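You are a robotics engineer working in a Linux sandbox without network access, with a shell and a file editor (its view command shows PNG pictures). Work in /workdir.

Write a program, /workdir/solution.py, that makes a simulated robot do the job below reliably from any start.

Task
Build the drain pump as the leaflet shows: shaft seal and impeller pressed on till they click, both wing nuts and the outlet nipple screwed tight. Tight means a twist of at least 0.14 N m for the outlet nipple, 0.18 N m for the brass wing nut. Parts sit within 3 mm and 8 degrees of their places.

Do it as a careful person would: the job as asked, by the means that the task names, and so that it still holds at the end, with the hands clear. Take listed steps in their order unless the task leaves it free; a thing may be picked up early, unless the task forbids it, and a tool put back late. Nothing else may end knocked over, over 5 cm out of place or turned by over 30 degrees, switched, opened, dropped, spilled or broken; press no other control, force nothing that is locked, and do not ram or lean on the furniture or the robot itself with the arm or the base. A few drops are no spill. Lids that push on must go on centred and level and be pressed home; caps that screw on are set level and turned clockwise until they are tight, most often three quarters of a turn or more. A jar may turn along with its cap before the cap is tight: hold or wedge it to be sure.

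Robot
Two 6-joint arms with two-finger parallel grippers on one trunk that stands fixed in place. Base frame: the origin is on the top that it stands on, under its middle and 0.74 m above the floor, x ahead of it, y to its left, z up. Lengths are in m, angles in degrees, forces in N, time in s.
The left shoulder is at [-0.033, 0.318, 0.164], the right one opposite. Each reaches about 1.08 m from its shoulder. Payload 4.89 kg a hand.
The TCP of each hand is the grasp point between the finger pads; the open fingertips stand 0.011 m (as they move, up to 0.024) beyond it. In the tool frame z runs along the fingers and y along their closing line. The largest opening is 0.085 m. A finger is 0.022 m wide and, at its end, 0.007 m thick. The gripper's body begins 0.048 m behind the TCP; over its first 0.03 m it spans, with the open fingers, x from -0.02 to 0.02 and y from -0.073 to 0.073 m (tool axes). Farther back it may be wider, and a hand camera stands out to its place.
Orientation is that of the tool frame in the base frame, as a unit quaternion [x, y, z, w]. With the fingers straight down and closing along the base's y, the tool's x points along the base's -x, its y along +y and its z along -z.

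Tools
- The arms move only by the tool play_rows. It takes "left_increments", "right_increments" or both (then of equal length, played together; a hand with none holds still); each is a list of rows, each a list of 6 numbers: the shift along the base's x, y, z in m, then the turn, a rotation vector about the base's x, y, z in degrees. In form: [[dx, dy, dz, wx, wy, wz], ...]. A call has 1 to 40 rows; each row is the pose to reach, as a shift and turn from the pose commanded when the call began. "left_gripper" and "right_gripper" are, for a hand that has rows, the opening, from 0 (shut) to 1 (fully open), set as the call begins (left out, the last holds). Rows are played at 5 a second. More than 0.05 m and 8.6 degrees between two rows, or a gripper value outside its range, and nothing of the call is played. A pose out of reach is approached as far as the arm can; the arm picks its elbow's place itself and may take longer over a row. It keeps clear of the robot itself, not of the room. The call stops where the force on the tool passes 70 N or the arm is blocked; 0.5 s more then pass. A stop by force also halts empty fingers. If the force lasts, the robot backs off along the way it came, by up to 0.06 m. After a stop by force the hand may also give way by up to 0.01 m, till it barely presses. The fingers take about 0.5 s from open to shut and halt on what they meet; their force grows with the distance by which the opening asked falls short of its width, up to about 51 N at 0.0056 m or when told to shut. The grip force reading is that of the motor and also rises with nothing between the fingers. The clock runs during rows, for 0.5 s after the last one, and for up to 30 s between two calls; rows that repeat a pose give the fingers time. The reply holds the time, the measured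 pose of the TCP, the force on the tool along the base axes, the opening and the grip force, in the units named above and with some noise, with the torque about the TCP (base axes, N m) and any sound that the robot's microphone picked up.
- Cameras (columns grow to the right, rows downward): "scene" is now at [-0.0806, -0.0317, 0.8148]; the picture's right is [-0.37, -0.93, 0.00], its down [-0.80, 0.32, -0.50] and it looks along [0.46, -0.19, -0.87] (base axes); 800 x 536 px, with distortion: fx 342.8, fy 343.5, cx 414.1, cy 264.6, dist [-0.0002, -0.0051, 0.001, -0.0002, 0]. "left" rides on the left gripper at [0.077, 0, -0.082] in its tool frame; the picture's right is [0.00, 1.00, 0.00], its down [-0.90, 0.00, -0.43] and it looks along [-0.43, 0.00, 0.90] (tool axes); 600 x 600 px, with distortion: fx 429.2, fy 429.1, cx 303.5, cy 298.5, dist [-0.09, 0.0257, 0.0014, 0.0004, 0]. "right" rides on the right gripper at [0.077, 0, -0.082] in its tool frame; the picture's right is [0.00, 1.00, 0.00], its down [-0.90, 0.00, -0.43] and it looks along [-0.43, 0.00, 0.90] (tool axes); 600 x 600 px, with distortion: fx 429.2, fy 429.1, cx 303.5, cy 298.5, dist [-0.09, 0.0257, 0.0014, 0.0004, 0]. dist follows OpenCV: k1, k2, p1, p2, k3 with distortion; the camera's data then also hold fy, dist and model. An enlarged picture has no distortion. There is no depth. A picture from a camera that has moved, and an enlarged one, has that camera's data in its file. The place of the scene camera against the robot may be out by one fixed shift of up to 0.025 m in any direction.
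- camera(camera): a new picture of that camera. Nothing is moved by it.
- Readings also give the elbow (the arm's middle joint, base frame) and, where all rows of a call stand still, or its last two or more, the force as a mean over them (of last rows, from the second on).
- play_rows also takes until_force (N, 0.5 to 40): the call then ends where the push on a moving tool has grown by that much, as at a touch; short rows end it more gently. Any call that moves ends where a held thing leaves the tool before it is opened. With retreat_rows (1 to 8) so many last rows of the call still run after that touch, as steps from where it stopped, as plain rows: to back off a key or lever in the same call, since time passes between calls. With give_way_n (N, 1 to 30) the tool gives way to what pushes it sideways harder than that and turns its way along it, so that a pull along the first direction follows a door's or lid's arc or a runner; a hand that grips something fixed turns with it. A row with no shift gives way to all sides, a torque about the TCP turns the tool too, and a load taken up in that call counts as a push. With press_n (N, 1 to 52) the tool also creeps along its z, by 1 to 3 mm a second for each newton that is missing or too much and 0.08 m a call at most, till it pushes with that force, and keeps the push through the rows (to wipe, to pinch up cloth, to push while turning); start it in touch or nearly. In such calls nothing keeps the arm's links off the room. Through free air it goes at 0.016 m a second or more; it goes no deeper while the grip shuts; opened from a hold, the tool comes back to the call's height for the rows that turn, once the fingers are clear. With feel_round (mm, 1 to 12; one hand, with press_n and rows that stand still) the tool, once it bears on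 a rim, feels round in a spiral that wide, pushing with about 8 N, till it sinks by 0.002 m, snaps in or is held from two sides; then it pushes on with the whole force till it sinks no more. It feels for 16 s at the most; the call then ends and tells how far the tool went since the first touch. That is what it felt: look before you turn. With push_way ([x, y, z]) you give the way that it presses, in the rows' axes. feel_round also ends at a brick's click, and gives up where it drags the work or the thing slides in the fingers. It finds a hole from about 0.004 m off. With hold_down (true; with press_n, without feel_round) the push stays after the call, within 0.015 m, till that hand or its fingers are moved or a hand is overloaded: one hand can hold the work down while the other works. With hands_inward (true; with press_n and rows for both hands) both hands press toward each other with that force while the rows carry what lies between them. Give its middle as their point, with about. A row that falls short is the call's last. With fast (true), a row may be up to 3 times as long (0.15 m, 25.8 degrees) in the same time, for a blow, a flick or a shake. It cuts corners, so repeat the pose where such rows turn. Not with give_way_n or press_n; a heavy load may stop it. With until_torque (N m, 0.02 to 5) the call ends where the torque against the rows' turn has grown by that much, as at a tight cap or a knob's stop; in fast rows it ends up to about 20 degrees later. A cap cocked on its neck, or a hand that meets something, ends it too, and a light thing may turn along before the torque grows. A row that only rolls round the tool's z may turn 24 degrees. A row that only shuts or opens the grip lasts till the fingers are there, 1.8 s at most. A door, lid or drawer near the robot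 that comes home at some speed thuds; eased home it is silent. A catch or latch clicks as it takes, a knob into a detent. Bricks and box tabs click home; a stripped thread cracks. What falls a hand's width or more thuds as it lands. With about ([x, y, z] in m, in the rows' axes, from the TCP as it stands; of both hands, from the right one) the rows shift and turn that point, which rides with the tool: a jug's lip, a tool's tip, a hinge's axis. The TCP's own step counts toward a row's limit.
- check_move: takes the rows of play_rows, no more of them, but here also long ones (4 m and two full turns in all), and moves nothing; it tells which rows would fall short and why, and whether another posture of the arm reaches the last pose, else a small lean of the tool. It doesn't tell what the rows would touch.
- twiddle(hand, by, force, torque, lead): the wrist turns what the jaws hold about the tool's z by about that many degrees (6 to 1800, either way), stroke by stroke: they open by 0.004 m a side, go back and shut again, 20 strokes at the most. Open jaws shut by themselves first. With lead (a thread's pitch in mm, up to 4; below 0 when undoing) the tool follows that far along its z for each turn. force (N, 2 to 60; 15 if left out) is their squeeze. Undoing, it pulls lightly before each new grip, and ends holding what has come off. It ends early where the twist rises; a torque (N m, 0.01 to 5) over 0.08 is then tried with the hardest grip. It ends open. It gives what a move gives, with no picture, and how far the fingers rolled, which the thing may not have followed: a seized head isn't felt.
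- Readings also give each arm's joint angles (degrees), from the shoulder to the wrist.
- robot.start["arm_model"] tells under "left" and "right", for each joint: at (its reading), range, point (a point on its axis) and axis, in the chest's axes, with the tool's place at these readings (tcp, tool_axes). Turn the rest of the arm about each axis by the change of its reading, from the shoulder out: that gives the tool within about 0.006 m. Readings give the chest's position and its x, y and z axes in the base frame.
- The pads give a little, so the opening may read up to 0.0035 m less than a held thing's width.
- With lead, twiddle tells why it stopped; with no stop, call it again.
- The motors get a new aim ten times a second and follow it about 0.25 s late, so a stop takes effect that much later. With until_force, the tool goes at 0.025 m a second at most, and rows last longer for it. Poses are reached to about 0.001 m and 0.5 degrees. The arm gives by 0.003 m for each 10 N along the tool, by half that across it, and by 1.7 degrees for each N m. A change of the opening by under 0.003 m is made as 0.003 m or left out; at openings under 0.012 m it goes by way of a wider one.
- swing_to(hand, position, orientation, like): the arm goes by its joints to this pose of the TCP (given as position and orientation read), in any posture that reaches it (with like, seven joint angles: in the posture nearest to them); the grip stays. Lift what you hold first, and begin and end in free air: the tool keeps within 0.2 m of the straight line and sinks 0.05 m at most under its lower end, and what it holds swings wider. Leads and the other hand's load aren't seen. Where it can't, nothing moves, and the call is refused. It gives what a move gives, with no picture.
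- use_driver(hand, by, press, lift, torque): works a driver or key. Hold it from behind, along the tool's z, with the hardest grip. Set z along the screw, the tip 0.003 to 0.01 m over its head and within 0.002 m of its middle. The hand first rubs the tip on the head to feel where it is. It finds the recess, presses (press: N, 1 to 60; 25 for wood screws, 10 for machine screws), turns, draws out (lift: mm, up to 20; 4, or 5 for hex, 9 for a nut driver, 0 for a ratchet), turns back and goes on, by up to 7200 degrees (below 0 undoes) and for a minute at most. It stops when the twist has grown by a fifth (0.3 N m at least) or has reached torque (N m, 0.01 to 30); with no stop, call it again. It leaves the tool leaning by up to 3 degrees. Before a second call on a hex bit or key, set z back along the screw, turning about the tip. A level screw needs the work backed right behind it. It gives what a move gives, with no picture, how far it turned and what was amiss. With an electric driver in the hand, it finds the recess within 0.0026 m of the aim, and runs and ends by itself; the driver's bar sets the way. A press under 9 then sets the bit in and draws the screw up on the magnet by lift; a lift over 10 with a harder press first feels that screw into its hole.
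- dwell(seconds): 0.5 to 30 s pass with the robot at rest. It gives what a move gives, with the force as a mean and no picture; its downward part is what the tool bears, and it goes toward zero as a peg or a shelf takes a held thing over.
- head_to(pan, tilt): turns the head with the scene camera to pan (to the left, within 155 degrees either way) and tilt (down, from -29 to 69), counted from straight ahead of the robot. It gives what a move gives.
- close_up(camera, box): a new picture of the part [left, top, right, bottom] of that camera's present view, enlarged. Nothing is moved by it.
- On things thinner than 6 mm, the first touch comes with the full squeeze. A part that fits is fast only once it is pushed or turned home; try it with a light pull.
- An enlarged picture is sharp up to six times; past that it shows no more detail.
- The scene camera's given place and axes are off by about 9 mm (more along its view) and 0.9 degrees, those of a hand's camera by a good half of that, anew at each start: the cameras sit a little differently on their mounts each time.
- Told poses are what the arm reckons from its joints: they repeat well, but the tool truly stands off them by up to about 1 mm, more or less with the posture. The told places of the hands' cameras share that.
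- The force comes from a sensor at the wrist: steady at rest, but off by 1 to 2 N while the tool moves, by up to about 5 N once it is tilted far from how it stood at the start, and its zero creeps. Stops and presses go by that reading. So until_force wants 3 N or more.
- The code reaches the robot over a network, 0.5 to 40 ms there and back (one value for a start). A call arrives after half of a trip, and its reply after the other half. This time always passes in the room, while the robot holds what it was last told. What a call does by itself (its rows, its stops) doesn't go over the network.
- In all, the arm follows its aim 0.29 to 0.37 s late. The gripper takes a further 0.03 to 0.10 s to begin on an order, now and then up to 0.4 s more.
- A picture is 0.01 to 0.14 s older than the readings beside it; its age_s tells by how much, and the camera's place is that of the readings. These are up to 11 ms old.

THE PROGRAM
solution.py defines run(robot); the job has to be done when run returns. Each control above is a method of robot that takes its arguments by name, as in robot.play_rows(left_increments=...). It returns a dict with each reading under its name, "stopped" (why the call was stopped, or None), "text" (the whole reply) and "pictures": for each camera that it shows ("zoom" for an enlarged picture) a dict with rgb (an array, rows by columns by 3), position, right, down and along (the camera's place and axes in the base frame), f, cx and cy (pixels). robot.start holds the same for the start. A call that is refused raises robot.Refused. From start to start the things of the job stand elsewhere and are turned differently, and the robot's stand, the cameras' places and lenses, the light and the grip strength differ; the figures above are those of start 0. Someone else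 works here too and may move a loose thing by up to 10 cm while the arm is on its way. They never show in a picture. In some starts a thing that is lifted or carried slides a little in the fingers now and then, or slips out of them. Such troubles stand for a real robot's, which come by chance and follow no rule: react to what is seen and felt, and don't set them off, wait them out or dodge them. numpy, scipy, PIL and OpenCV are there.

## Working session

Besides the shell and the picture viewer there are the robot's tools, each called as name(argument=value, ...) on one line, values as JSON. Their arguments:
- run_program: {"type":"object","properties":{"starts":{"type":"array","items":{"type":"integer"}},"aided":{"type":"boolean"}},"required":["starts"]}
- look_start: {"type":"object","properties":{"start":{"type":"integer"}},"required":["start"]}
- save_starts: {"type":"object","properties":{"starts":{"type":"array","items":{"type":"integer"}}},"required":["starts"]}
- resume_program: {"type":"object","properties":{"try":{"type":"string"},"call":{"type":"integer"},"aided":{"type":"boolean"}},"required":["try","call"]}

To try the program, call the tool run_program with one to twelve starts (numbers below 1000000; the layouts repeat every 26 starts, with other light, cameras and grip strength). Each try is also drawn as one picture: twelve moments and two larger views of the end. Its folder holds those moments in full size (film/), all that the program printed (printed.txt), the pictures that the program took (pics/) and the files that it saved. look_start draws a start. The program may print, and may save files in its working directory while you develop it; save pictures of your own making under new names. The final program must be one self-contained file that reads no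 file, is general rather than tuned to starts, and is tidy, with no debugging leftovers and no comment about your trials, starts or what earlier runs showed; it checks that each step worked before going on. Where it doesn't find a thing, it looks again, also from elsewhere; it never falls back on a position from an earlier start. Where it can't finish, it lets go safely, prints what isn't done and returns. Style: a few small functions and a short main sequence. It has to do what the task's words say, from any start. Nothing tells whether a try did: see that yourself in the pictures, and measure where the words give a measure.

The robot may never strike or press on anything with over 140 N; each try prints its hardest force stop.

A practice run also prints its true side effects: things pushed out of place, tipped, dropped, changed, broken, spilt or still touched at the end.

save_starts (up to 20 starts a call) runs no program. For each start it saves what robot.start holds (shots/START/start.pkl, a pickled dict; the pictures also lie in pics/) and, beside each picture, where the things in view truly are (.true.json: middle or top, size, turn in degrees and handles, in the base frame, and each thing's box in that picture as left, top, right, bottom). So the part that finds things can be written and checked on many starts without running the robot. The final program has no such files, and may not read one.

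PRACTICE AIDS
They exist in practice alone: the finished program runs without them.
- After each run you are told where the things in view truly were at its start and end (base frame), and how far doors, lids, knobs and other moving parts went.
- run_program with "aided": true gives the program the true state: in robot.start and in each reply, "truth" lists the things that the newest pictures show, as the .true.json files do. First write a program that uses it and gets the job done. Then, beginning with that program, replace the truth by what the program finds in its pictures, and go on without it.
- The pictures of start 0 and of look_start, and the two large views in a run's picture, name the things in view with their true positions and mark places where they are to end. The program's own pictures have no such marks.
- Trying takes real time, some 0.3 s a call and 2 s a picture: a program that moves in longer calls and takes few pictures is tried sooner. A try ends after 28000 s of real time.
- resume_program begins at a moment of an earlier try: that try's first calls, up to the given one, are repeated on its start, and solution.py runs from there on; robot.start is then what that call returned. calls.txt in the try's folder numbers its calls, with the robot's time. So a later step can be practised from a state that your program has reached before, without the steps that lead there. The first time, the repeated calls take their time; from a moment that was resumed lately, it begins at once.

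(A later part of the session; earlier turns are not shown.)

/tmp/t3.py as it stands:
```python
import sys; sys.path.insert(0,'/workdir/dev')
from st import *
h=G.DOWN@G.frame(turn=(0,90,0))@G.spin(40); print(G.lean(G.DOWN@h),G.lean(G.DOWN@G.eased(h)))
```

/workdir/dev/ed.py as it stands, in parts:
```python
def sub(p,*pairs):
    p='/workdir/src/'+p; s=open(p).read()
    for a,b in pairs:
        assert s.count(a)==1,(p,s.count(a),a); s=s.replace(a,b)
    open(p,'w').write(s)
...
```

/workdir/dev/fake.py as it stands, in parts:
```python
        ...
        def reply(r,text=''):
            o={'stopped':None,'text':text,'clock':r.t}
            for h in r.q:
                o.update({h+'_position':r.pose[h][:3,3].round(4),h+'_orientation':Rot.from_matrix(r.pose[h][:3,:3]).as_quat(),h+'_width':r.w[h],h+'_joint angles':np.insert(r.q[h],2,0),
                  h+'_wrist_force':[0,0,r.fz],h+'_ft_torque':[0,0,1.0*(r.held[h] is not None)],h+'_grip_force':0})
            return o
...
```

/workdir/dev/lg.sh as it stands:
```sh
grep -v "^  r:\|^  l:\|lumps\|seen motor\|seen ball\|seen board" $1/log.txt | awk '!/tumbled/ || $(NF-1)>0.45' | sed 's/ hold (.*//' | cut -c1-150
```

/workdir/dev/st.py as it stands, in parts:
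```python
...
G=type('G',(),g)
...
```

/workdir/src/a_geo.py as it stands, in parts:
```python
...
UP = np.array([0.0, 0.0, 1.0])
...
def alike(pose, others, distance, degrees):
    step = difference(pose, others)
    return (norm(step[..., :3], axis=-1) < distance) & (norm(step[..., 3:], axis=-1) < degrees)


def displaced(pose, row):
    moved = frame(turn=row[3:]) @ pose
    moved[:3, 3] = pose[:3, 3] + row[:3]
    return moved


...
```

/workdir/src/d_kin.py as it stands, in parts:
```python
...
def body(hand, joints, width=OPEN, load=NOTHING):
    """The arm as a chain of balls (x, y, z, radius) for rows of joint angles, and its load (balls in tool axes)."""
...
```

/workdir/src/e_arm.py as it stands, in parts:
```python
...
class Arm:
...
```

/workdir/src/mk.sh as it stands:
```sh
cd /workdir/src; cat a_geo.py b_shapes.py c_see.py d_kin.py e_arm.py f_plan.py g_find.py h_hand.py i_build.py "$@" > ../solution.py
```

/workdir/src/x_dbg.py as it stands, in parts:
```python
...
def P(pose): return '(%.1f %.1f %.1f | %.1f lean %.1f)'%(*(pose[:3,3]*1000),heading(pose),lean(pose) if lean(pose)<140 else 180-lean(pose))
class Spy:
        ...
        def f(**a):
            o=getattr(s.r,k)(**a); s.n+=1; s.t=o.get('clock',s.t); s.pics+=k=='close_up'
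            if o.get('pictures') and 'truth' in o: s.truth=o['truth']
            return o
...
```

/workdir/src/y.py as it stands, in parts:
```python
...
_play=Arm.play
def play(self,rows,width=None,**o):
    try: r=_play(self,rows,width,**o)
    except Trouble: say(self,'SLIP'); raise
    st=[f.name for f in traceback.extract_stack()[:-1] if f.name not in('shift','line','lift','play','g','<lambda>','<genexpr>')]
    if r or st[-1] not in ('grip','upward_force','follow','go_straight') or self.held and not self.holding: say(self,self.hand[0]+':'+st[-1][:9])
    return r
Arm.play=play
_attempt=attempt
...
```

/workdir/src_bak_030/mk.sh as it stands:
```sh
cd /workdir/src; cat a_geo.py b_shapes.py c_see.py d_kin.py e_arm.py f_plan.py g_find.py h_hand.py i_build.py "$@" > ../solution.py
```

View /workdir/runs/050_start82/film.png

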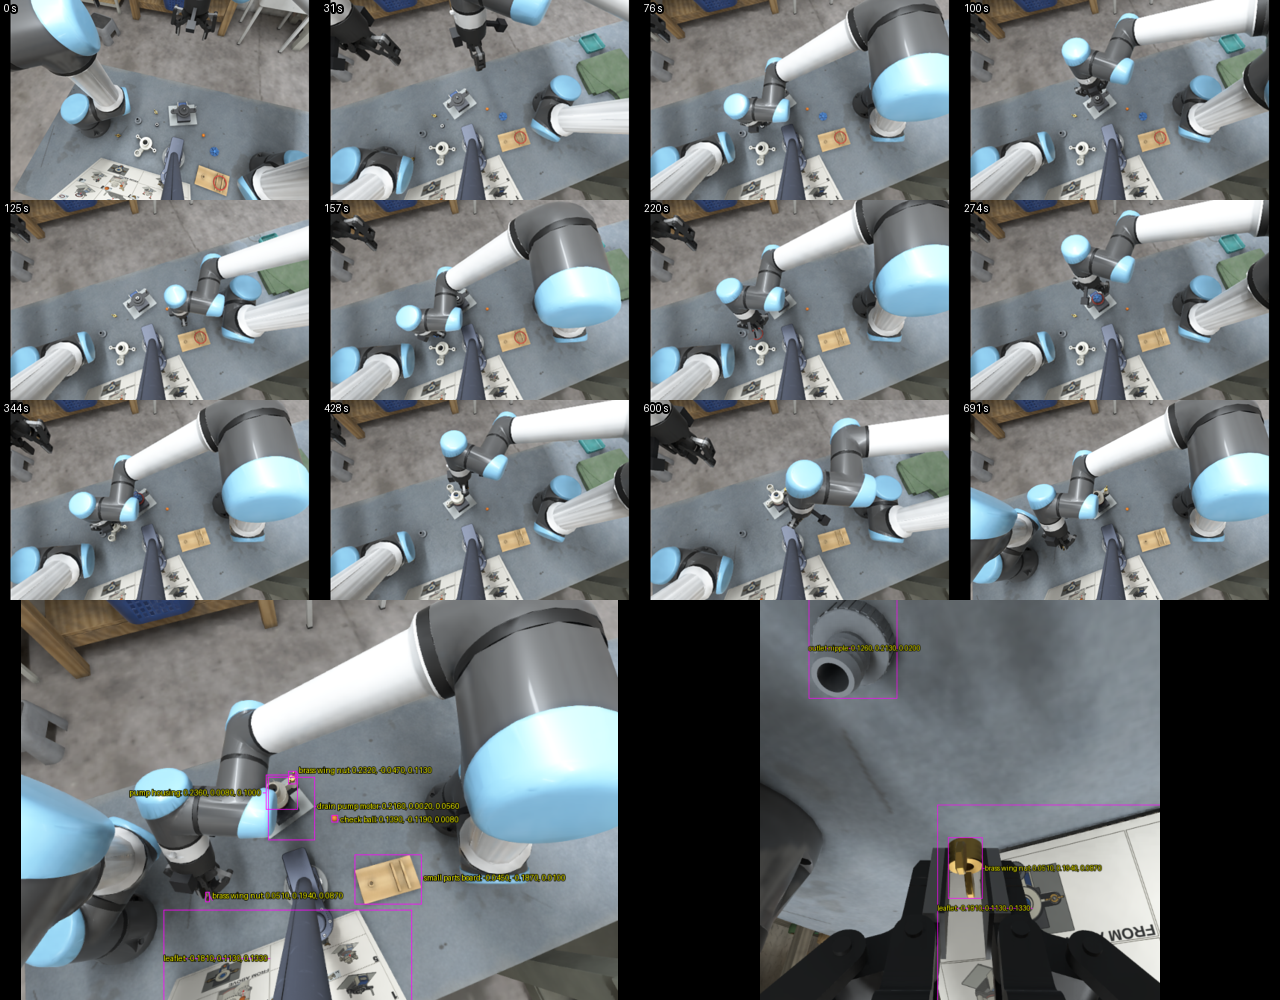

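```bash
cd /workdir && cat src/d_kin.py && cat src/x_dbg.py && sed -n 1,60p src/g_find.py
```

```text
# ---------------------------------------------------------------- the arms' geometry

UPPER, FORE, OFFSET, WRIST, FLANGE = 0.425, 0.392, 0.134, 0.1, 0.242
LIMITS = np.array([[-168, 168], [-92, 109], [12, 162], [-63, 270], [-167, 167], [-173, 173]])
OUTMOST = {'left': -30, 'right': -75}
HANDED = {'left': -1.0, 'right': 1.0}
SHOULDER = {'left': np.array([0.06, 0.42, 0.164]), 'right': np.array([0.06, -0.42, 0.164])}
FEET = np.array([(0, 0), SHOULDER['left'][:2], SHOULDER['right'][:2]])
CAMERA = np.array([0.077, 0, -0.082])
SIGHT = np.array([-0.43, 0, 0.903])
OPEN = 0.085
NOTHING = np.zeros((0, 4))
MAST = np.vstack([np.linspace((0, 0, 0.1, 0.02), (-0.17, 0, 0.78, 0.02), 30),
                  np.linspace((-0.095, 0, 0.11, 0.022), (0.045, 0, 0.11, 0.022), 8),
                  np.linspace((0, 0, 0, 0.052), (0, 0, 0.08, 0.04), 4)])
FIRST_SHOULDER, FIRST_UPPER, FIRST_ELBOW, FIRST_WRIST, FIRST_CAMERA, FIRST_PAD, FIRST_LOAD = 6, 10, 22, 38, 52, 58, 64


def links(hand, joints):
    """For rows of joint angles: the directions and joints of the arm, and the tool's pose."""
    q, s = np.radians(np.atleast_2d(joints)).T[:, :, None], HANDED[hand]
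    out = np.c_[np.cos(q[0]), s * np.sin(q[0]), 0 * q[0]]
    side, pitch = s * np.cross(UP, out), q[1] + q[2] - q[3]
    upper, fore, link, ahead = (np.sin(a) * out + np.cos(a) * UP
                                for a in (q[1], q[1] + q[2], pitch + np.pi / 2, pitch + np.pi))
    z = np.cos(q[4]) * side + np.sin(q[4]) * ahead
    x = np.cos(q[5]) * link + s * np.sin(q[5]) * np.cross(z, link)
    elbow = SHOULDER[hand] + UPPER * upper
    wrist = elbow + FORE * fore
    tool = np.tile(np.eye(4), (len(z), 1, 1))
    tool[:, :3] = np.stack([-x, -np.cross(z, x), z, wrist + OFFSET * side + WRIST * link + FLANGE * z], 2)
    return side, upper, link, elbow, wrist, tool


def joints_for(hand, tools):
    """The joint angles, elbow up and ahead, for tool poses; NaN where there are none."""
    tools, s = np.reshape(tools, (-1, 4, 4)), HANDED[hand]
    x, z = tools[:, :3, 0], tools[:, :3, 2]
    centre = tools[:, :3, 3] - FLANGE * z - SHOULDER[hand]
    with np.errstate(invalid='ignore'):
        turn = np.arctan2(centre[:, 1], centre[:, 0]) - s * np.arcsin(OFFSET / norm(centre[:, :2], axis=1))
        out = np.c_[np.cos(turn), np.sin(turn), 0 * turn]
        bend = np.arccos(dot(z, s * np.cross(UP, out)))
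        pitch = np.arctan2(-dot(z, out), -z[:, 2])
        link = np.cos(pitch)[:, None] * out - np.sin(pitch)[:, None] * UP
        ahead, above = dot(centre - WRIST * link, out), (centre - WRIST * link)[:, 2]
        elbow = np.arccos((ahead ** 2 + above ** 2 - UPPER ** 2 - FORE ** 2) / (2 * UPPER * FORE))
    shoulder = np.arctan2(ahead, above) - np.arctan2(FORE * np.sin(elbow), UPPER + FORE * np.cos(elbow))
    roll = np.arctan2(-s * dot(x, np.cross(z, link)), -dot(x, link))
    joints = np.degrees(np.c_[s * turn, shoulder, elbow, shoulder + elbow - pitch, bend, roll])
    joints[:, 0] = (joints[:, 0] + 180) % 360 - 180
    joints[~((joints > LIMITS[:, 0]) & (joints < LIMITS[:, 1])).all(1) | (dot(centre, out) < 0.12)] = np.nan
    return joints


def posture(turn, roll, radius, height):
    """Joint angles that hold the fingers straight down at this distance from the arm's foot."""
    joints = joints_for('right', frame((SHOULDER['right'][0] + radius, SHOULDER['right'][1], height)) @ DOWN)[0]
    return np.r_[turn, joints[1:5], roll]


def body(hand, joints, width=OPEN, load=NOTHING):
    """The arm as a chain of balls (x, y, z, radius) for rows of joint angles, and its load (balls in tool axes)."""
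    side, _, link, elbow, wrist, tool = links(hand, joints)
    base, flange = SHOULDER[hand] + 0 * side, wrist + OFFSET * side + WRIST * link
    limbs = ((base - 0.155 * UP, base - 0.155 * UP, 0.064, 1), (base - 0.1 * UP, base + 0.02 * UP, 0.06, 5),
             (base + 0.068 * side, base + 0.158 * side, 0.06, 4), (base + 0.138 * side, elbow + 0.138 * side, 0.05, 12),
             (elbow + 0.03 * side, elbow + 0.15 * side, 0.06, 4), (elbow, wrist, 0.04, 12),
             (wrist - 0.013 * side, wrist + 0.127 * side, 0.056, 4), (flange - 0.14 * link, flange, 0.04, 5),
             (flange, flange + 0.14 * tool[:, :3, 2], 0.044, 5))
    half, tip = width / 2, fingertips(width)
    finger = ((0, 0.044 + 0.22 * width, -0.058, 0.018), (0, half + 0.014, -0.035, 0.018), (0, half + 0.004, tip - 0.024, 0.013),
              (-0.006, half + 0.003, tip - 0.006, 0.006), (0.006, half + 0.003, tip - 0.006, 0.006))
    gripper = np.vstack([(0.055, 0, -0.11, 0.022), (0.082, 0, -0.097, 0.02),
                         *((x, s * y, z, r) for x, y, z, r in finger for s in SIDES), load])
    centres = [np.linspace(a, b, count, axis=1) for a, b, _, count in limbs]
    centres = np.hstack(centres + [gripper[:, :3] @ tool[:, :3, :3].transpose(0, 2, 1) + tool[:, None, :3, 3]])
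    radii = np.concatenate([[r] * count for _, _, r, count in limbs] + [gripper[:, 3]])
    return np.dstack([centres, radii + 0 * centres[..., 0]])

import pickle,time,traceback
def overlay(view,*things,name=None):
    im=np.clip((view.rgb/255.)**0.7*255,0,255).astype(np.uint8).copy()
    for t in things:
        for u in view.outline(t)[1]: cv2.circle(im,(int(u[0]*8),int(u[1]*8)),8,(255,0,255),-1,cv2.LINE_AA,3)
    if name: cv2.imwrite(name+'.jpg',im[...,::-1])
    return im
def P(pose): return '(%.1f %.1f %.1f | %.1f lean %.1f)'%(*(pose[:3,3]*1000),heading(pose),lean(pose) if lean(pose)<140 else 180-lean(pose))
class Spy:
    def __init__(s,r): s.r=r; s.start=r.start; s.Refused=r.Refused; s.truth=r.start.get('truth',[]); s.n=0; s.t=0; s.pics=0
    def __getattr__(s,k):
        def f(**a):
            o=getattr(s.r,k)(**a); s.n+=1; s.t=o.get('clock',s.t); s.pics+=k=='close_up'
            if o.get('pictures') and 'truth' in o: s.truth=o['truth']
            return o
        return f
def say(arm,tag):
    r=arm.reply; s=r['text']; i=s.lower().find('heard')
    print('  %-9s #%d t=%.0f %s w=%.1f g=%.0f F=%s T=%s %s %s'%(tag,arm.robot.n,r['clock'],P(arm.pose),arm.width*1000,arm.reading('grip_force'),arm.reading('wrist_force'),arm.reading('ft_torque'),(r['stopped'] or '')[:100],s[i:i+60].split('\n')[0] if i>=0 else ''))
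def inventory(bench):
    for t in bench.things: print('   inv',t.name,P(t.pose),'doubt %.3f score %.2f'%(t.doubt,t.score))

# ---------------------------------------------------------------- finding the things

def enter(bench, found):
    """Notes a thing that was seen, unless it is known better already."""
    known = [thing for thing in bench.named(found.name) if thing is not bench.pump or found.kind is thing.kind]
    near = min(known, key=lambda thing: apart(thing.pose, found.pose), default=None)
    if near and apart(near.pose, found.pose) < 0.025 + 1.5 * abs(near.doubt - found.doubt):
        better = (found.doubt, -found.score) < (near.doubt, -near.score)
    elif len(known) < bench.loose[found.name]:
        return bench.things.append(found)
    else:
        near = min(known, key=lambda thing: thing.score, default=None)
        better = near and found.score > near.score and found.doubt <= near.doubt
    if better:
        near.pose, near.doubt, near.score = found.pose, found.doubt, found.score


def mistaken(bench, thing):
    """Whether a sighting is one that has proved wrong before."""
    return any(other.name == thing.name and apart(other.pose, thing.pose) < 0.015
               and abs(lean(other.pose) - lean(thing.pose)) < 20 for other in bench.mistaken)


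def plausible(bench, view, thing):
    """Whether a thing could stand at its place: where the work is, and inside no other thing."""
    sure = [Thing(other.kind, other.pose) for other in bench.things if other.doubt <= HAND_DOUBT and other.score > 0.6
            and other.name != thing.name and thing.name not in ('board', 'motor')]
    spot = np.r_[thing.pose[:2, 3], 0, 0]
    inside = thing.name not in ('ring', 'ball') and any(thing_gaps(other, spot) <= 0 for other in view.screens + sure)
    return bench.in_front(spot[:3]) and not inside and not mistaken(bench, thing)


def notice(bench, view, doubt):
    """Notes all the things that a wide view shows."""
    eye = view.camera[:3, 3]
    shown = view.shows(GROUND) & (norm(GROUND - eye, axis=1) < 1.45 * eye[2]) & bench.in_front(GROUND)
    bench.glances += shown * (1 if doubt < HEAD_DOUBT else 0.2)
    if shown.sum() < 10:
        return
    area = np.array([GROUND[shown].min(0) - 0.03, GROUND[shown].max(0) + 0.03])[:, :2]
    for kind in KINDS.values():
        if kind.name == 'motor' and bench.pump:
            kind = bench.pump.kind
        if not (kind.circles and bench.loose[kind.name]):
            continue
        for thing in sightings(view, kind, area, lambda thing: plausible(bench, view, thing)):
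            if plausible(bench, view, thing):
                view.screens.append(thing.at(thing.pose))
                thing.doubt = doubt if norm(thing.pose[:3, 3] - eye) < 1.4 * eye[2] else max(doubt, HEAD_DOUBT / 2)
                enter(bench, thing)


def head_view(bench, box):
    balls = np.vstack([MAST, bench.builder.balls, bench.helper.balls])
    return View(bench.robot.close_up(camera='scene', box=box)['pictures']['zoom'], np.zeros(6), balls)


def look_with_head(bench):
    """Turns the head till it sees the leaflet, and searches the table in front of that."""
```

```bash
cd /workdir && sed -n 60,180p src/g_find.py; cat dev/st.py; cat dev/ed.py
```

```text
    """Turns the head till it sees the leaflet, and searches the table in front of that."""
    for tilt, pan in itertools.product((69, 55), (-20, 150, 60, -110)):
        bench.robot.head_to(pan=pan, tilt=tilt)
        leaflet = leaflet_in(head_view(bench, [0, 0, 800, 536]))
        if leaflet:
            break
    else:
        raise Trouble('found no leaflet')
    leaflet.doubt = HEAD_DOUBT
    bench.hint = carry(leaflet.pose, np.array([0, -0.3, 0]))
    enter(bench, leaflet)
    for x, y in itertools.product((110, 360), (70, 276)):
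        view = head_view(bench, [x, y, x + 330, y + 260])
        view.screens = [Thing(leaflet.kind, leaflet.pose)]
        notice(bench, view, HEAD_DOUBT)


def resting_places(bench, view, kind):
    """Where a wide view shows lumps that are none of the known things; first those that are low and near the hint."""
    eye, half, places = view.camera[:3, 3], min(kind.shape.height / 2, kind.shape.radius), []
    large = bench.named('motor') + bench.named('board')
    for ray in lumps(view, kind):
        points = eye + np.outer((np.linspace(0.14, half - MM, 70) - eye[2]) / ray[2], ray)
        place = points[np.argmax(points[:, 2] - half <= surface(large, points))]
        known = [thing for thing in bench.things if thing not in large] + list(bench.screws.values())
        if bench.in_front(place) and view.shows(place[None])[0] and all(thing_gaps(thing, np.r_[place, 0]) > 0 for thing in known):
            places.append(place)
    return sorted(places, key=lambda place: norm(place - bench.hint) + 3 * place[2])


def look_closer(bench, arm, kind):
    """Searches enlarged pictures for a part that may have fallen over, or onto something."""
    wide, kind = bench.look(arm), kind._replace(tint=PURE_BRASS) if kind.name == 'nut' else kind
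    wide.screens = bench.named('motor') + bench.named('leaflet')
    for place in resting_places(bench, wide, kind)[:6]:
        view = bench.look(arm, place, kind.shape.radius + 0.02)
        thing, view.screens = tumbled(view, kind, place), bench.things
        screwed = any(apart(part.pose, thing.pose) < 0.01 for part in bench.screws.values())
        if thing.score > 0.5 and tinted(view, thing) and locate([view], thing, 0.002) and not (screwed or mistaken(bench, thing)):
            thing.doubt = HAND_DOUBT
            return enter(bench, thing)


def look_with_hand(bench, arm):
    """Searches what a hand's camera shows."""
    view = bench.look(arm)
    for known in bench.named('leaflet'):
        leaflet = known.doubt > HAND_DOUBT and len(view.outline(known)[0]) > 60 and leaflet_in(view, known)
        if leaflet:
            known.pose, known.doubt = leaflet.pose, HAND_DOUBT
        view.screens.append(Thing(known.kind, known.pose))
    notice(bench, view, HAND_DOUBT)
    for name in sorted(bench.lost - {'motor'}):
        if len(bench.named(name)) < bench.loose[name]:
            look_closer(bench, arm, KINDS[name])


def viewpoint(bench, arm, thing, distance, avoid=()):
    """A plan to point a hand's camera at a thing, from another side than the poses in avoid."""
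    yaws = [yaw for yaw in range(0, 360, 15)
            if all(norm(difference(pose, spin(yaw) @ DOWN)[3:]) > 65 for pose in avoid)]
    tilts, aim = (0, 15, -15, 30, -28), frame(-CAMERA - SIGHT * distance)
    options = [frame(thing.middle) @ spin(yaw) @ DOWN @ frame(turn=(0, -tilt, 0)) @ aim for yaw in yaws for tilt in tilts]
    sight = np.pad(CAMERA + np.arange(0.05, distance - 0.06, 0.02)[:, None] * SIGHT, ((0, 0), (0, 1)))
    return yaws and choose(bench, arm, [[backed(pose), pose] for pose in options], np.tile(np.abs(tilts), len(yaws)) / 30,
                           arm.width if arm.held else OPEN, np.vstack([sight, arm.load]), [thing])


def go(bench, plan, pose, width=None):
    make_way(bench, plan)
    travel(bench, plan.arm, pose, None if plan.arm.held else width)


def look_from(bench, thing, distances):
    """Points the hand camera that gets there best at a thing's supposed place; gives its arm, or None."""
    for distance in distances:
        plans = list(filter(None, (viewpoint(bench, arm, thing, distance) for arm in (bench.builder, bench.helper))))
        if plans:
            plan = min(plans, key=lambda plan: plan.cost + (plan.arm is bench.helper))
            with contextlib.suppress(Trouble):
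                go(bench, plan, plan.poses[-1], OPEN)
            return plan.arm
    return None


def visit(bench, thing):
    arm = look_from(bench, thing, (0.42, 0.33, 0.5))
    if arm:
        look_with_hand(bench, arm)


def survey(bench, names, looks=30):
    """Looks about, first near the bench's hint, till the parts named are found and have been seen from a hand."""
    for _ in range(looks):
        vague = sorted((t for t in bench.things if t.doubt > HAND_DOUBT), key=lambda t: t.name not in ('motor', 'leaflet'))
        if vague and bench.named('motor'):
            visit(bench, vague[0])
            if vague[0].doubt > HAND_DOUBT and vague[0].name == 'leaflet':
                vague[0].doubt = HAND_DOUBT
            elif vague[0].doubt > HAND_DOUBT:
                bench.things.remove(vague[0])
        elif any(len(bench.named(name)) < bench.loose[name] for name in names):
            open_ground = bench.in_front(GROUND) & (cdist(GROUND[:, :2], FEET).min(1) > 0.09)
            spot = GROUND[np.where(open_ground, bench.glances + norm(GROUND - bench.hint, axis=1), np.inf).argmin()]
            visit(bench, Thing(KINDS['ball'], frame(spot)))
            bench.glances += 0.5 * (norm(GROUND - spot, axis=1) < 0.07)
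        else:
            return


def lose(bench, thing):
    """Forgets where a thing was; the next search begins there."""
    if thing in bench.things:
        bench.things.remove(thing)
    bench.lost.add(thing.name)
    bench.glances[:], bench.hint = 0, thing.pose[:3, 3] * (1, 1, 0)
"""load('030_start29',2) -> g, bench  (offline replay of planning and vision)"""
import sys,glob,pickle,json,numpy as np,cv2
sys.path.insert(0,'/workdir/dev')
from data import *
np.set_printoptions(precision=3,suppress=True,linewidth=170)
g=lib(*'a_geo b_shapes c_see d_kin e_arm f_plan g_find h_hand i_build x_dbg'.split())
y=open('/workdir/src/y.py').read(); exec(y[y.index('def _unflat'):y.index('def attempt')],g)
G=type('G',(),g)
def folder(run): return glob.glob('/workdir/runs/%s'%run)[0]
def load(run,k):
    s=g['_unflat'](pickle.load(open(folder(run)+'/state%02d.pkl'%k,'rb')),{}); s.pop('n')
    R=type('R',(),dict(start=s['builder']['reply']))(); b=g['Bench'](R)
    for a in ('builder','helper'): getattr(b,a).__dict__.update(s.pop(a))
    b.__dict__.update(s)
    for a in (b.builder,b.helper):
        if hasattr(a,'first_turn'): a.outmost=min(a.first_turn,g['OUTMOST'][a.hand])
    return b
def shot(run,n):
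    f=glob.glob(folder(run)+'/o%03d_*.pkl'%n)[0]; vs,t=pickle.load(open(f,'rb')); out=[]
    for d in vs:
        v=object.__new__(g['View']); v.__dict__.update(d); v.screens=[g['_unflat'](x,{}) for x in d['screens']]; v.fields={}
        v.rgb=cv2.imread(pic(run,d['call']))[...,::-1].copy()
        v.tones=np.sqrt(cv2.GaussianBlur(v.rgb.astype(np.float32),(0,0),1.0)+4); out.append(v)
    return out,g['_unflat'](t,{})
def pic(run,call):
    C=[int(l.split()[0]) for l in open(folder(run)+'/calls.txt') if 'close_up' in l]
    F=sorted(glob.glob(folder(run)+'/pics/*_zoom.png'),key=lambda f:int(f.split('/')[-1].split('_')[0]))
    return F[C.index(call)-len(C)]
def sub(p,*pairs):
    p='/workdir/src/'+p; s=open(p).read()
    for a,b in pairs:
        assert s.count(a)==1,(p,s.count(a),a); s=s.replace(a,b)
    open(p,'w').write(s)
def cut(p,a,b,new):
    p='/workdir/src/'+p; s=open(p).read(); i=s.index(a); j=s.index(b,i) if b else len(s)
    open(p,'w').write(s[:i]+new+s[j:])
```

```bash
cd /workdir && python3 - <<'EOF'
import sys; sys.path.insert(0,'dev')
from ed import *
sub('y.py',("""def play(self,rows,width=None,**o):
    try: r=_play(self,rows,width,**o)
""","""def play(self,rows,width=None,**o):
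    p0=self.pose
    try: r=_play(self,rows,width,**o)
    except self.robot.Refused as e: print('   REFUSED',e,np.round(np.asarray(rows)[:3],3).tolist(),[f.name for f in traceback.extract_stack()[-6:-1]]); raise
"""),
("""    return r
Arm.play=play""","""    if st[-1]=='follow' and (r or not alike(self.pose,displaced(p0,np.asarray(rows)[-1]),0.01,5)):
        print('   HELD UP',self.hand,'#%d'%self.robot.n,'goal',P(displaced(p0,np.asarray(rows)[-1])),'at',P(self.pose),self.joints,len(rows),self.reply['text'][:330].replace('\\n',' '))
        pickle.dump((self.hand,p0,np.asarray(rows),{k:v for k,v in self.reply.items() if k!='pictures'}),open('held%03d.pkl'%self.robot.n,'wb'))
    return r
Arm.play=play"""))
EOF
cat > src/z.py <<'EOF'
RESUME=('050_start82',11)
STEPS=STEPS[:12]
EOF
sh src/mk.sh x_dbg.py y.py z.py; sed -n 308p runs/050_start82/calls.txt; grep -n "def displaced" -A6 src/a_geo.py;  grep -n "def difference" -A8 src/a_geo.py
```

```text
308 484.0 s play_rows
82:def displaced(pose, row):
83-    moved = frame(turn=row[3:]) @ pose
84-    moved[:3, 3] = pose[:3, 3] + row[:3]
85-    return moved
86-
87-
88-def dot(a, b):
71:def difference(start, goal):
72-    """The row (shift and rotation vector in base axes) that leads from one pose to others."""
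73-    turn = Rotation.from_matrix(goal[..., :3, :3] @ start[:3, :3].T).as_rotvec(degrees=True)
74-    return np.concatenate([goal[..., :3, 3] - start[:3, 3], turn], -1)
75-
76-
77-def alike(pose, others, distance, degrees):
78-    step = difference(pose, others)
79-    return (norm(step[..., :3], axis=-1) < distance) & (norm(step[..., 3:], axis=-1) < degrees)
```

resume_program(try="050_start82", call=308)

```text
start 82: the program ran to its end; ended at 695 s after 114 calls; force stops 0; side effects: none; picture: runs/051_start82/film.png
truly, at the start (base frame, m): drain pump motor middle [0.216, 0.003, 0.056], turned 109.0 degrees; sealing ring middle [-0.047, -0.217, 0.022], turned 86.0 degrees; pump housing middle [0.008, 0.147, 0.029], turned -113.0 degrees; check ball middle [0.139, -0.119, 0.008], turned -85.0 degrees; shaft seal middle [0.132, 0.116, 0.006], turned 4.0 degrees; impeller middle [0.078, -0.182, 0.007], turned 168.0 degrees; brass wing nut middle [0.031, 0.283, 0.009], turned -79.0 degrees; brass wing nut middle [0.194, 0.14, 0.009], turned 52.0 degrees; outlet nipple middle [0.126, 0.213, 0.02], turned 129.0 degrees
truly, at the end (base frame, m): drain pump motor middle [0.215, 0.002, 0.056], turned 108.0 degrees; sealing ring middle [0.216, 0.002, 0.069], turned -164.0 degrees; pump housing middle [0.236, 0.008, 0.1], turned 108.0 degrees; check ball middle [0.139, -0.119, 0.008], turned -85.0 degrees; impeller middle [0.215, 0.002, 0.091], turned -82.0 degrees; brass wing nut middle [0.199, 0.051, 0.117], turned -86.0 degrees; brass wing nut middle [0.232, -0.048, 0.113], turned 138.0 degrees; outlet nipple middle [0.126, 0.213, 0.02], turned 129.0 degrees; leaflet middle [-0.181, 0.113, 0.133], turned 90.0 degrees
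END t=695 pics=29 cpu=36 ['11:the nut slipped from the fingers', '11:the nut slipped from the fingers']
```

```bash
cd /workdir && sh dev/lg.sh runs/051_start82 | head -50; cat > src/z.py <<'EOF'
def run(robot):
    print(robot.start['text'][:900])
EOF
sh src/mk.sh x_dbg.py y.py z.py; sed -n '326,352p;378,396p;425,435p' runs/050_start82/calls.txt | tr '\n' ';'
```

```text
STEP 11 start the second wing nut call 308 t=0 cpu=1
   track nut True (31.0 282.4 0.0 | -79.4 lean 0.0) share 0.78 o001_nut
   track nut True (31.1 282.9 0.0 | -79.9 lean 0.0) share 0.60 o002_nut
   holds nut True (35.1 273.3 23.3 | -84.5 lean 2.3) share 0.78 o003_held
   holds nut True (79.4 150.1 27.6 | -84.7 lean 0.0) share 0.80 o004_held
   track nut True (80.2 150.0 0.0 | -85.4 lean 0.0) share 0.82 o005_nut
   track nut True (79.9 150.1 0.0 | -84.9 lean 0.0) share 0.71 o006_nut
   holds nut True (80.4 150.3 25.2 | -85.3 lean 0.0) share 0.86 o007_held
  SLIP      #345 t=566 (157.4 38.7 145.8 | 6.7 lean 0.2) w=0.0 g=36 F=[-0.2 -0.3  0.4] T=[ 0.07 -0.04 -0.02] stopped in row 18 (right hand): the held 
TROUBLE the nut slipped from the fingers ['start_thread', 'line_up', 'hover', 'go', 'travel', 'follow', 'play', 'play']
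   seen nipple (126.8 213.0 0.0 | -0.0 lean 0.0) doubt 0.012 score 0.63
   seen nut (139.1 27.6 0.0 | 150.6 lean 0.0) doubt 0.012 score 0.58
   track ball True (139.1 -120.0 0.0 | -0.0 lean 0.0) share 1.00 o008_ball
   track nut True (137.7 28.3 0.0 | 147.0 lean 0.0) share 0.79 o009_nut
   track nut True (137.7 28.3 0.0 | 146.9 lean 0.0) share 0.82 o010_nut
  SLIP      #361 t=595 (136.9 28.3 59.9 | 147.2 lean 0.0) w=0.0 g=35 F=[-0.4  0.4 -0.9] T=[-0.04 -0.11 -0.04] stopped in row 4 (right hand): the held 
TROUBLE the nut slipped from the fingers ['start_thread', 'fetch', 'make_handy', 'relocate', 'take', 'line', 'shift', 'play', 'play']
   seen nipple (126.7 213.1 0.0 | -0.0 lean 0.0) doubt 0.012 score 0.66
   seen nut (138.5 26.8 0.0 | 146.1 lean 0.0) doubt 0.012 score 0.68
   track nut True (137.6 28.2 0.0 | 147.4 lean 0.0) share 0.84 o011_nut
   track nut True (137.8 28.1 0.0 | 147.4 lean 0.0) share 0.77 o012_nut
   holds nut True (138.3 29.0 25.0 | 147.5 lean 0.0) share 0.90 o013_held
   holds nut True (20.1 209.7 27.0 | 117.6 lean 0.0) share 0.87 o014_held
   track nut True (20.2 210.6 0.0 | 117.1 lean 0.0) share 0.83 o015_nut
   track nut True (20.2 210.5 0.0 | 117.2 lean 0.0) share 0.78 o016_nut
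   holds nut True (20.3 210.6 25.7 | 117.0 lean 0.0) share 0.89 o017_held
   holds nut True (200.3 51.3 144.2 | 63.2 lean 0.0) share 0.85 o018_held
   track motor True (216.6 1.6 0.0 | 108.3 lean 0.0) share 0.83 o019_pump
   holds nut True (200.7 51.5 119.7 | 38.0 lean 0.0) share 0.79 o020_held
   track motor True (216.3 0.7 0.0 | 108.4 lean 0.0) share 0.77 o021_pump
326 511.5 s play_rows;327 513.0 s play_rows;328 514.8 s play_rows;329 517.0 s play_rows;330 518.7 s play_rows;331 519.8 s play_rows;332 521.3 s play_rows;333 522.4 s play_rows;334 523.4 s play_rows;335 527.4 s play_rows;336 529.3 s play_rows;337 530.4 s play_rows;338 531.9 s play_rows;339 532.9 s play_rows;340 534.0 s play_rows;341 535.7 s play_rows;342 536.8 s play_rows;343 538.0 s play_rows;344 539.1 s play_rows;345 540.2 s play_rows;346 541.8 s play_rows;347 542.9 s play_rows;348 544.2 s play_rows;349 545.2 s play_rows;350 546.3 s play_rows;351 553.6 s play_rows;352 554.5 s play_rows;378 627.0 s play_rows;379 629.6 s play_rows;380 630.5 s play_rows;381 631.4 s play_rows;382 632.2 s play_rows;383 633.1 s play_rows;384 634.2 s play_rows;385 636.0 s play_rows;386 637.0 s play_rows;387 637.8 s play_rows;388 638.7 s play_rows;389 640.2 s play_rows;390 641.1 s play_rows;391 642.0 s play_rows;392 642.9 s play_rows;393 643.8 s play_rows;394 644.6 s play_rows;395 645.7 s play_rows;396 647.5 s play_rows;425 681.5 s play_rows;426 683.0 s play_rows;427 684.5 s play_rows;428 684.5 s close_up;429 687.7 s play_rows;430 689.0 s play_rows;431 690.5 s play_rows;
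```

resume_program(try="050_start82", call=330)

```text
start 82: the program ran to its end; ended at 519 s after 0 calls; force stops 0; side effects: none; picture: runs/052_start82/film.png
truly, at the start (base frame, m): drain pump motor middle [0.216, 0.003, 0.056], turned 109.0 degrees; sealing ring middle [-0.047, -0.217, 0.022], turned 86.0 degrees; pump housing middle [0.008, 0.147, 0.029], turned -113.0 degrees; check ball middle [0.139, -0.119, 0.008], turned -85.0 degrees; shaft seal middle [0.132, 0.116, 0.006], turned 4.0 degrees; impeller middle [0.078, -0.182, 0.007], turned 168.0 degrees; brass wing nut middle [0.031, 0.283, 0.009], turned -79.0 degrees; brass wing nut middle [0.194, 0.14, 0.009], turned 52.0 degrees; outlet nipple middle [0.126, 0.213, 0.02], turned 129.0 degrees
truly, at the end (base frame, m): drain pump motor middle [0.216, 0.002, 0.056], turned 108.0 degrees; sealing ring middle [0.217, 0.002, 0.069], turned -163.0 degrees; pump housing middle [0.236, 0.008, 0.1], turned 108.0 degrees; check ball middle [0.139, -0.119, 0.008], turned -85.0 degrees; brass wing nut middle [0.08, 0.15, 0.009], turned -87.0 degrees; brass wing nut middle [0.232, -0.047, 0.113], turned 139.0 degrees; outlet nipple middle [0.126, 0.213, 0.02], turned 129.0 degrees; leaflet middle [-0.181, 0.113, 0.133], turned 90.0 degrees; small parts board middle [-0.045, -0.187, 0.01], turned 86.0 degrees
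clock: 518.7
left_position: [0.2673, 0.6764, 0.4205]
left_orientation: [-0.609, 0.793, -0.002, 0.0]
left_wrist_force: [0.0, -0.5, 0.4]
left_ft_torque: [0.02, -0.01, 0.01]
left_width: 0.0464
left_grip_force: 0.0
left_joint angles: [-75.2, -24.3, 0.0, 97.8, 73.5, 89.8, -0.1]
left_elbow: [0.0218, 0.2489, 0.5519]
right_position: [0.0888, 0.1374, 0.2002]
right_orientation: [0.746, -0.665, -0.034, -0.01]
right_wrist_force: [0.4, -0.2, 0.4]
right_ft_torque: [0.04, 0.01, -0.01]
right_width: 0.028
right_grip_force: 0.1
right_joint angles: [71.8, 8.7, 0.0, 103.4, 114.7, 87.0, -24.7]
right_elbow: [0.0729, -0.3571, 0.584]
right hand out of reach, approached as far as the arm can: row 5 (row 5: the arm would meet the other arm; short by 0.003 m and 1.0 degrees)
right joints allow a turn about the tool's z of: [200.0, -150.0]
chest position: [0.0001, 0.0, 0.1637]
chest axes: [[1.0, 0.0, 0.0], [0.0, 1.
```

```bash
cd /workdir && cat > v/t1.py <<'EOF'
import sys; sys.path.insert(0,'dev')
from st import *
from scipy.spatial.distance import cdist
def gap(l,r,wl=.046,wr=.028):
    L=G.body('left',np.array(l),wl)[0]; R=G.body('right',np.array(r),wr)[0]
    d=cdist(L[:,:3],R[:,:3])-L[:,3:]-R[:,3]
    for k in np.argsort(d.ravel())[:4]:
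        i,j=np.unravel_index(k,d.shape); print(i,j,round(d[i,j],4),L[i],R[j])
gap([-75.2,-24.3,97.8,73.5,89.8,-.1],[71.8,8.7,103.4,114.7,87,-24.7])
EOF
python3 v/t1.py
```

```text
24 47 0.0467 [0.122 0.223 0.551 0.06 ] [0.097 0.123 0.441 0.044]
19 47 0.0488 [0.157 0.246 0.481 0.05 ] [0.097 0.123 0.441 0.044]
20 47 0.0488 [0.153 0.231 0.516 0.05 ] [0.097 0.123 0.441 0.044]
24 46 0.0507 [0.122 0.223 0.551 0.06 ] [0.097 0.123 0.441 0.04 ]
```

resume_program(try="050_start82", call=380)

```text
start 82: the program ran to its end; ended at 630 s after 0 calls; force stops 0; side effects: none; picture: runs/053_start82/film.png
truly, at the start (base frame, m): drain pump motor middle [0.216, 0.003, 0.056], turned 109.0 degrees; sealing ring middle [-0.047, -0.217, 0.022], turned 86.0 degrees; pump housing middle [0.008, 0.147, 0.029], turned -113.0 degrees; check ball middle [0.139, -0.119, 0.008], turned -85.0 degrees; shaft seal middle [0.132, 0.116, 0.006], turned 4.0 degrees; impeller middle [0.078, -0.182, 0.007], turned 168.0 degrees; brass wing nut middle [0.031, 0.283, 0.009], turned -79.0 degrees; brass wing nut middle [0.194, 0.14, 0.009], turned 52.0 degrees; outlet nipple middle [0.126, 0.213, 0.02], turned 129.0 degrees
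truly, at the end (base frame, m): drain pump motor middle [0.216, 0.002, 0.056], turned 108.0 degrees; pump housing middle [0.236, 0.008, 0.1], turned 108.0 degrees; check ball middle [0.139, -0.119, 0.008], turned -85.0 degrees; impeller middle [0.216, 0.002, 0.091], turned -82.0 degrees; brass wing nut middle [0.02, 0.21, 0.009], turned -27.0 degrees; brass wing nut middle [0.232, -0.047, 0.113], turned 139.0 degrees; outlet nipple middle [0.126, 0.213, 0.02], turned 129.0 degrees; leaflet middle [-0.181, 0.113, 0.133], turned 90.0 degrees; small parts board middle [-0.045, -0.187, 0.01], turned 86.0 degrees
clock: 630.5
left_position: [0.2683, 0.6765, 0.4203]
left_orientation: [-0.608, 0.794, -0.001, 0.002]
left_wrist_force: [0.4, -0.4, 0.1]
left_ft_torque: [0.01, 0.06, -0.01]
left_width: 0.0464
left_grip_force: 0.0
left_joint angles: [-75.0, -24.3, 0.0, 97.9, 73.8, 89.8, -0.1]
left_elbow: [0.0218, 0.2489, 0.5509]
right_position: [0.0795, 0.2001, 0.156]
right_orientation: [0.085, 0.975, 0.014, -0.204]
right_wrist_force: [-0.7, 0.8, -1.5]
right_ft_torque: [-0.05, -0.03, 0.02]
right_width: 0.028
right_grip_force: 0.1
right_joint angles: [66.7, 20.7, 0.0, 95.5, 110.1, 67.2, 75.3]
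right_elbow: [0.1129, -0.2791, 0.562]
right hand out of reach, approached as far as the arm can: row 1 (row 1: the arm would meet the other arm; short by 0.009 m and 3.0 degrees)
right joints allow a turn about the tool's z of: [100.0, -250.0]
chest position: [0.0001, 0.0, 0.1637]
chest axes: [[1.0, 0.0, 0.0], [0.0, 1
```

```bash
cd /workdir && cat >> v/t1.py <<'EOF'
print()
gap([-75.0,-24.3,97.9,73.8,89.8,-.1],[66.7,20.7,95.5,110.1,67.2,75.3])
EOF
python3 v/t1.py; grep -rh "would meet" runs/*/log.txt runs/*/printed.txt | grep -o "would meet[^;]*" | sort | uniq -c
```

```text
24 47 0.0467 [0.122 0.223 0.551 0.06 ] [0.097 0.123 0.441 0.044]
19 47 0.0488 [0.157 0.246 0.481 0.05 ] [0.097 0.123 0.441 0.044]
20 47 0.0488 [0.153 0.231 0.516 0.05 ] [0.097 0.123 0.441 0.044]
24 46 0.0507 [0.122 0.223 0.551 0.06 ] [0.097 0.123 0.441 0.04 ]

17 47 0.0036 [0.164 0.277 0.41  0.05 ] [0.175 0.185 0.378 0.044]
17 46 0.0076 [0.164 0.277 0.41  0.05 ] [0.175 0.185 0.378 0.04 ]
18 47 0.0089 [0.16  0.261 0.446 0.05 ] [0.175 0.185 0.378 0.044]
18 46 0.0129 [0.16  0.261 0.446 0.05 ] [0.175 0.185 0.378 0.04 ]
      9 would meet the other arm
      6 would meet the robot's body
```

```bash
cd /workdir && grep -n "def caps2" -A22 dev/t3.py | cut -c1-250; grep -rh "would meet the other arm" runs/*/log.txt | cut -c1-420 | head; grep -rl "would meet" runs/*/log.txt
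```

```text
8:def caps2(h,q,w,P):
9-    f=frames(h,q); S=SH[h]+0*f['side']; sd=f['side']; R=f['R']; p=f['p']
10-    T=lambda x,y,z:p+R[:,:,0]*x+R[:,:,1]*np.reshape(y,(-1,1))+R[:,:,2]*z
11-    w2=f['w1']+OFFSET*sd; z=R[:,:,2]; ky=P['kny']+P['knw']*(w-0.085)*10
12-    return {'foot':(S-0.164*UP,S-0.15*UP,P['foot']),'base':(S-0.10*UP,S+0.02*UP,P['base']),
13-       'shoulder':(S+P['sh0']*sd,S+P['sh1']*sd,P['sh']),'upper':(S+0.138*sd,S+0.138*sd+0.4*f['up'],P['upper']),
14-       'elbow':(f['elbow']+P['el0']*sd,f['elbow']+P['el1']*sd,P['elbow']),'fore':(f['elbow']+0.007*sd+0.01*f['fore'],f['w1']+0.007*sd,P['fore']),
15-       'w1':(f['w1']+P['w10']*sd,f['w1']+0.127*sd,P['w1']),'w2':(w2+P['w20']*f['link'],f['w3'],P['w2']),'w3':(f['w3']-0.02*z,f['w3']+0.06*z,P['w3']),
16-       'palm':(T(0,0,-0.15),T(0,0,P['palmz']),P['palm']),'knuckle':(T(0,-ky,P['knz']),T(0,ky,P['knz']),P['kn']),
17-       'f1':(T(0,w/2+P['fy'],-0.05),T(0,w/2+P['fy2'],P['fz']),P['f']),'f2':(T(0,-w/2-P['fy'],-0.05),T(0,-w/2-P['fy2'],P['fz']),P['f']),
18-       'cam':(T(0.04,0,-0.12),T(P['camx'],0,P['camz']),P['cam'])}
19-order=['foot','base','shoulder','upper','elbow','fore','w1','w2','w3','palm','knuckle','f1','f2','cam']
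20-def clear(h,Q,other,w,P):
21-    MAST={'pole':(A(P['px0'],0,0.1),A(P['px1'],0,0.8),P['pole']),'bracket':(A(-0.1,0,P['bz']),A(P['bx1'],0,P['bz']),P['br']),'mfoot':(A(0,0,0),A(0,0,P['mz']),P['mf'])}
22-    C=caps2(h,Q,w,P); o='left' if h=='right' else 'right'; O=caps2(o,other,0.085+0*w,P); out={}
23-    for i,a in enumerate(order):
24-        for j,b in enumerate(order):
25-            if i>=6 and j<=3: out[a,b]=segdist(C[a][0],C[a][1],C[b][0],C[b][1])-C[a][2]-C[b][2]-P['ms']
26-            if i>=5 and j<6: out[a,'o_'+b]=segdist(C[a][0],C[a][1],O[b][0],O[b][1])-C[a][2]-O[b][2]-P['m']
27-        if i>=3:
28-            for b,m in MAST.items(): out[a,b]=segdist(C[a][0],C[a][1],m[0],m[1])-C[a][2]-m[2]-P['mm']
29-    return out
30-S={h:[] for h in SIDE}
runs/032_start37/log.txt
```

```bash
cd /workdir && for s in 83 88 80; do echo == $s; grep -n -B7 -A4 "passe[sd] 70\|over 70\|force on the tool passed\|MISS" runs/050_start$s/log.txt | cut -c1-260; done; grep -h "stopped in" runs/050_start83/log.txt | grep -o "hand): .*" | cut -c1-50 | sort | uniq -c
```

```text
== 83
84-  r:set_down #124 t=185 (288.4 -232.7 40.4 | 100.6 lean 24.1) w=41.6 g=36 F=[-0.5 -0.2 -0.7] T=[-0.02 -0.07  0.03]  
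85-  r:lower   #125 t=187 (288.4 -232.6 27.8 | 100.6 lean 24.1) w=41.6 g=37 F=[-0.9 -0.4  0.4] T=[ 0.03 -0.09  0.05] stopped in row 7 (right hand): the force on the tool changed by as much as was asked; the commanded  
86-  r:release #127 t=191 (285.0 -212.9 73.8 | 100.7 lean 24.1) w=56.4 g=0 F=[ 0.2 -0.6 -0.5] T=[ 0.05  0.02 -0.02]  
87-   track impeller True (289.7 -239.0 0.0 | 130.6 lean 0.0) share 0.84 o027_impeller
88-   track impeller True (289.7 -239.0 0.0 | 130.7 lean 0.0) share 0.80 o028_impeller
89-  r:reach_rou #134 t=199 (290.4 -239.3 26.8 | 40.6 lean 0.1) w=56.4 g=0 F=[0.1 0.7 0.3] T=[-0.1   0.    0.01]  
90-  r:reach_rou #135 t=200 (290.0 -239.2 23.4 | 40.6 lean 0.0) w=56.4 g=0 F=[-0.3  0.   0.4] T=[-0.03 -0.06  0.01]  
91:  r:grip    #136 t=201 (290.2 -239.1 24.0 | 40.6 lean 0.1) w=41.6 g=37 F=[0.6 0.5 1.1] T=[-0.05  0.04 -0.02] stopped in row 1 (right hand): the force on the tool passed its limit at 70 N (the readings are from 
92-  r:take    #137 t=202 (289.7 -239.4 48.8 | 40.6 lean 0.1) w=41.6 g=0 F=[0.4 0.1 0.1] T=[-0.02  0.05 -0.02]  
93-   holds impeller False (288.5 -240.5 12.9 | 132.2 lean 22.6) share 0.16 o029_held hold (-0.0 -0.0 23.9 | -90.0 lean 0.0)
94-   holds impeller False (233.2 120.3 115.2 | -92.8 lean 22.3) share 0.10 o030_held hold (-0.0 -0.0 23.9 | -90.0 lean 0.0)
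95-   track motor True (230.3 120.0 0.0 | 28.1 lean 0.0) share 0.92 o031_pump
== 88
85-  r:release #117 t=171 (164.7 -114.8 72.6 | -36.6 lean 23.8) w=14.1 g=0 F=[-0.2 -0.4 -0.3] T=[ 0.06 -0.08  0.01]  
86-   track ring True (167.6 -149.9 0.0 | 0.4 lean 0.0) share 0.96 o024_ring
87-   track ring True (167.7 -149.9 0.0 | 0.4 lean 0.0) share 0.89 o025_ring
88-  r:reach_rou #124 t=180 (183.3 -129.4 28.0 | -36.6 lean 0.1) w=14.1 g=0 F=[-0.2 -0.2  0.2] T=[ 0.02 -0.04  0.02]  
89-  r:reach_rou #125 t=181 (183.6 -129.3 25.0 | -36.6 lean 0.1) w=14.1 g=0 F=[0.  0.2 0.4] T=[-0.03 -0.01  0.01]  
90-  r:reach_dee #126 t=182 (186.0 -125.7 25.1 | -36.6 lean 0.1) w=14.1 g=0 F=[-0.8 -0.7 -0.6] T=[ 0.09 -0.12  0.  ]  
91-  r:reach_dee #127 t=183 (186.1 -125.9 24.2 | -36.6 lean 0.1) w=14.1 g=0 F=[-0.4 -0.4 -0.2] T=[ 0.04 -0.08  0.  ] stopped in row 3 (right hand): the force on the tool changed by as much as was asked; the commanded  
92:  r:grip    #128 t=184 (186.0 -126.0 24.3 | -36.6 lean 0.1) w=6.7 g=38 F=[ 0.2 -0.2 -0.8] T=[0.02 0.03 0.01] stopped in row 1 (right hand): the force on the tool passed its limit at 70 N (the readings are from 
93-  r:take    #129 t=185 (185.8 -125.9 49.6 | -36.6 lean 0.1) w=7.2 g=1 F=[-0.6 -0.4 -0.8] T=[ 0.06 -0.08 -0.01]  
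94-   track motor True (196.3 78.8 0.0 | -93.5 lean 0.0) share 0.93 o026_pump
95-  r:line_up #133 t=190 (221.3 77.0 136.2 | -93.5 lean 0.1) w=7.2 g=1 F=[-0.3 -0.2  0.2] T=[ 0.02 -0.04  0.01]  
96-   track motor True (196.2 78.7 0.0 | -93.5 lean 0.0) share 0.92 o027_pump
== 80
375-  r:release #543 t=859 (275.7 -382.8 187.7 | -39.2 lean 0.2) w=30.4 g=0 F=[ 0.2  0.1 -0.3] T=[-0.02  0.02  0.01]  
376-  r:attempt #545 t=860 (275.7 -382.8 187.6 | -39.2 lean 0.2) w=30.4 g=0 F=[ 0.3  0.2 -0.2] T=[-0.03  0.03  0.  ]  
377-STEP 15 start the nipple call 545 t=860 cpu=65
378-   track nipple True (142.6 -332.8 0.0 | -0.0 lean 0.0) share 0.69 o089_nipple
379-   track nipple True (142.6 -332.1 0.2 | 6.2 lean 0.7) share 0.76 o090_nipple
380-  r:reach_rou #553 t=875 (145.7 -317.4 53.2 | -100.2 lean 34.5) w=30.4 g=0 F=[-0.8 -0.1 -0.2] T=[ 0.03 -0.11  0.09]  
381-  r:reach_rou #554 t=876 (145.6 -317.3 53.2 | -100.2 lean 34.5) w=30.4 g=0 F=[-1.   0.  -0.3] T=[ 0.   -0.14  0.1 ]  
382:   MISS (144.1 -323.1 44.3 | -98.7 lean 34.3) [ 34.3 -21.5 153.7 106.4 113.7 -39.9] clock: 875.6
383-left_position: [-0.1475, 0.1639, 0.4203]
384-left_orientation: [0.794, 0.608, 0.001, -0.002]
385-left_wrist_force: [-0.7, -0.5, 0.7]
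386-left_ft_torque: [0.04, -0.13, -0.01]
      1 hand): it sank and bears again, or is held from tw
     18 hand): the force on the tool changed by as much as
      1 hand): the force on the tool passed its limit at 7
      1 hand): the held thing left the tool; the commanded
```

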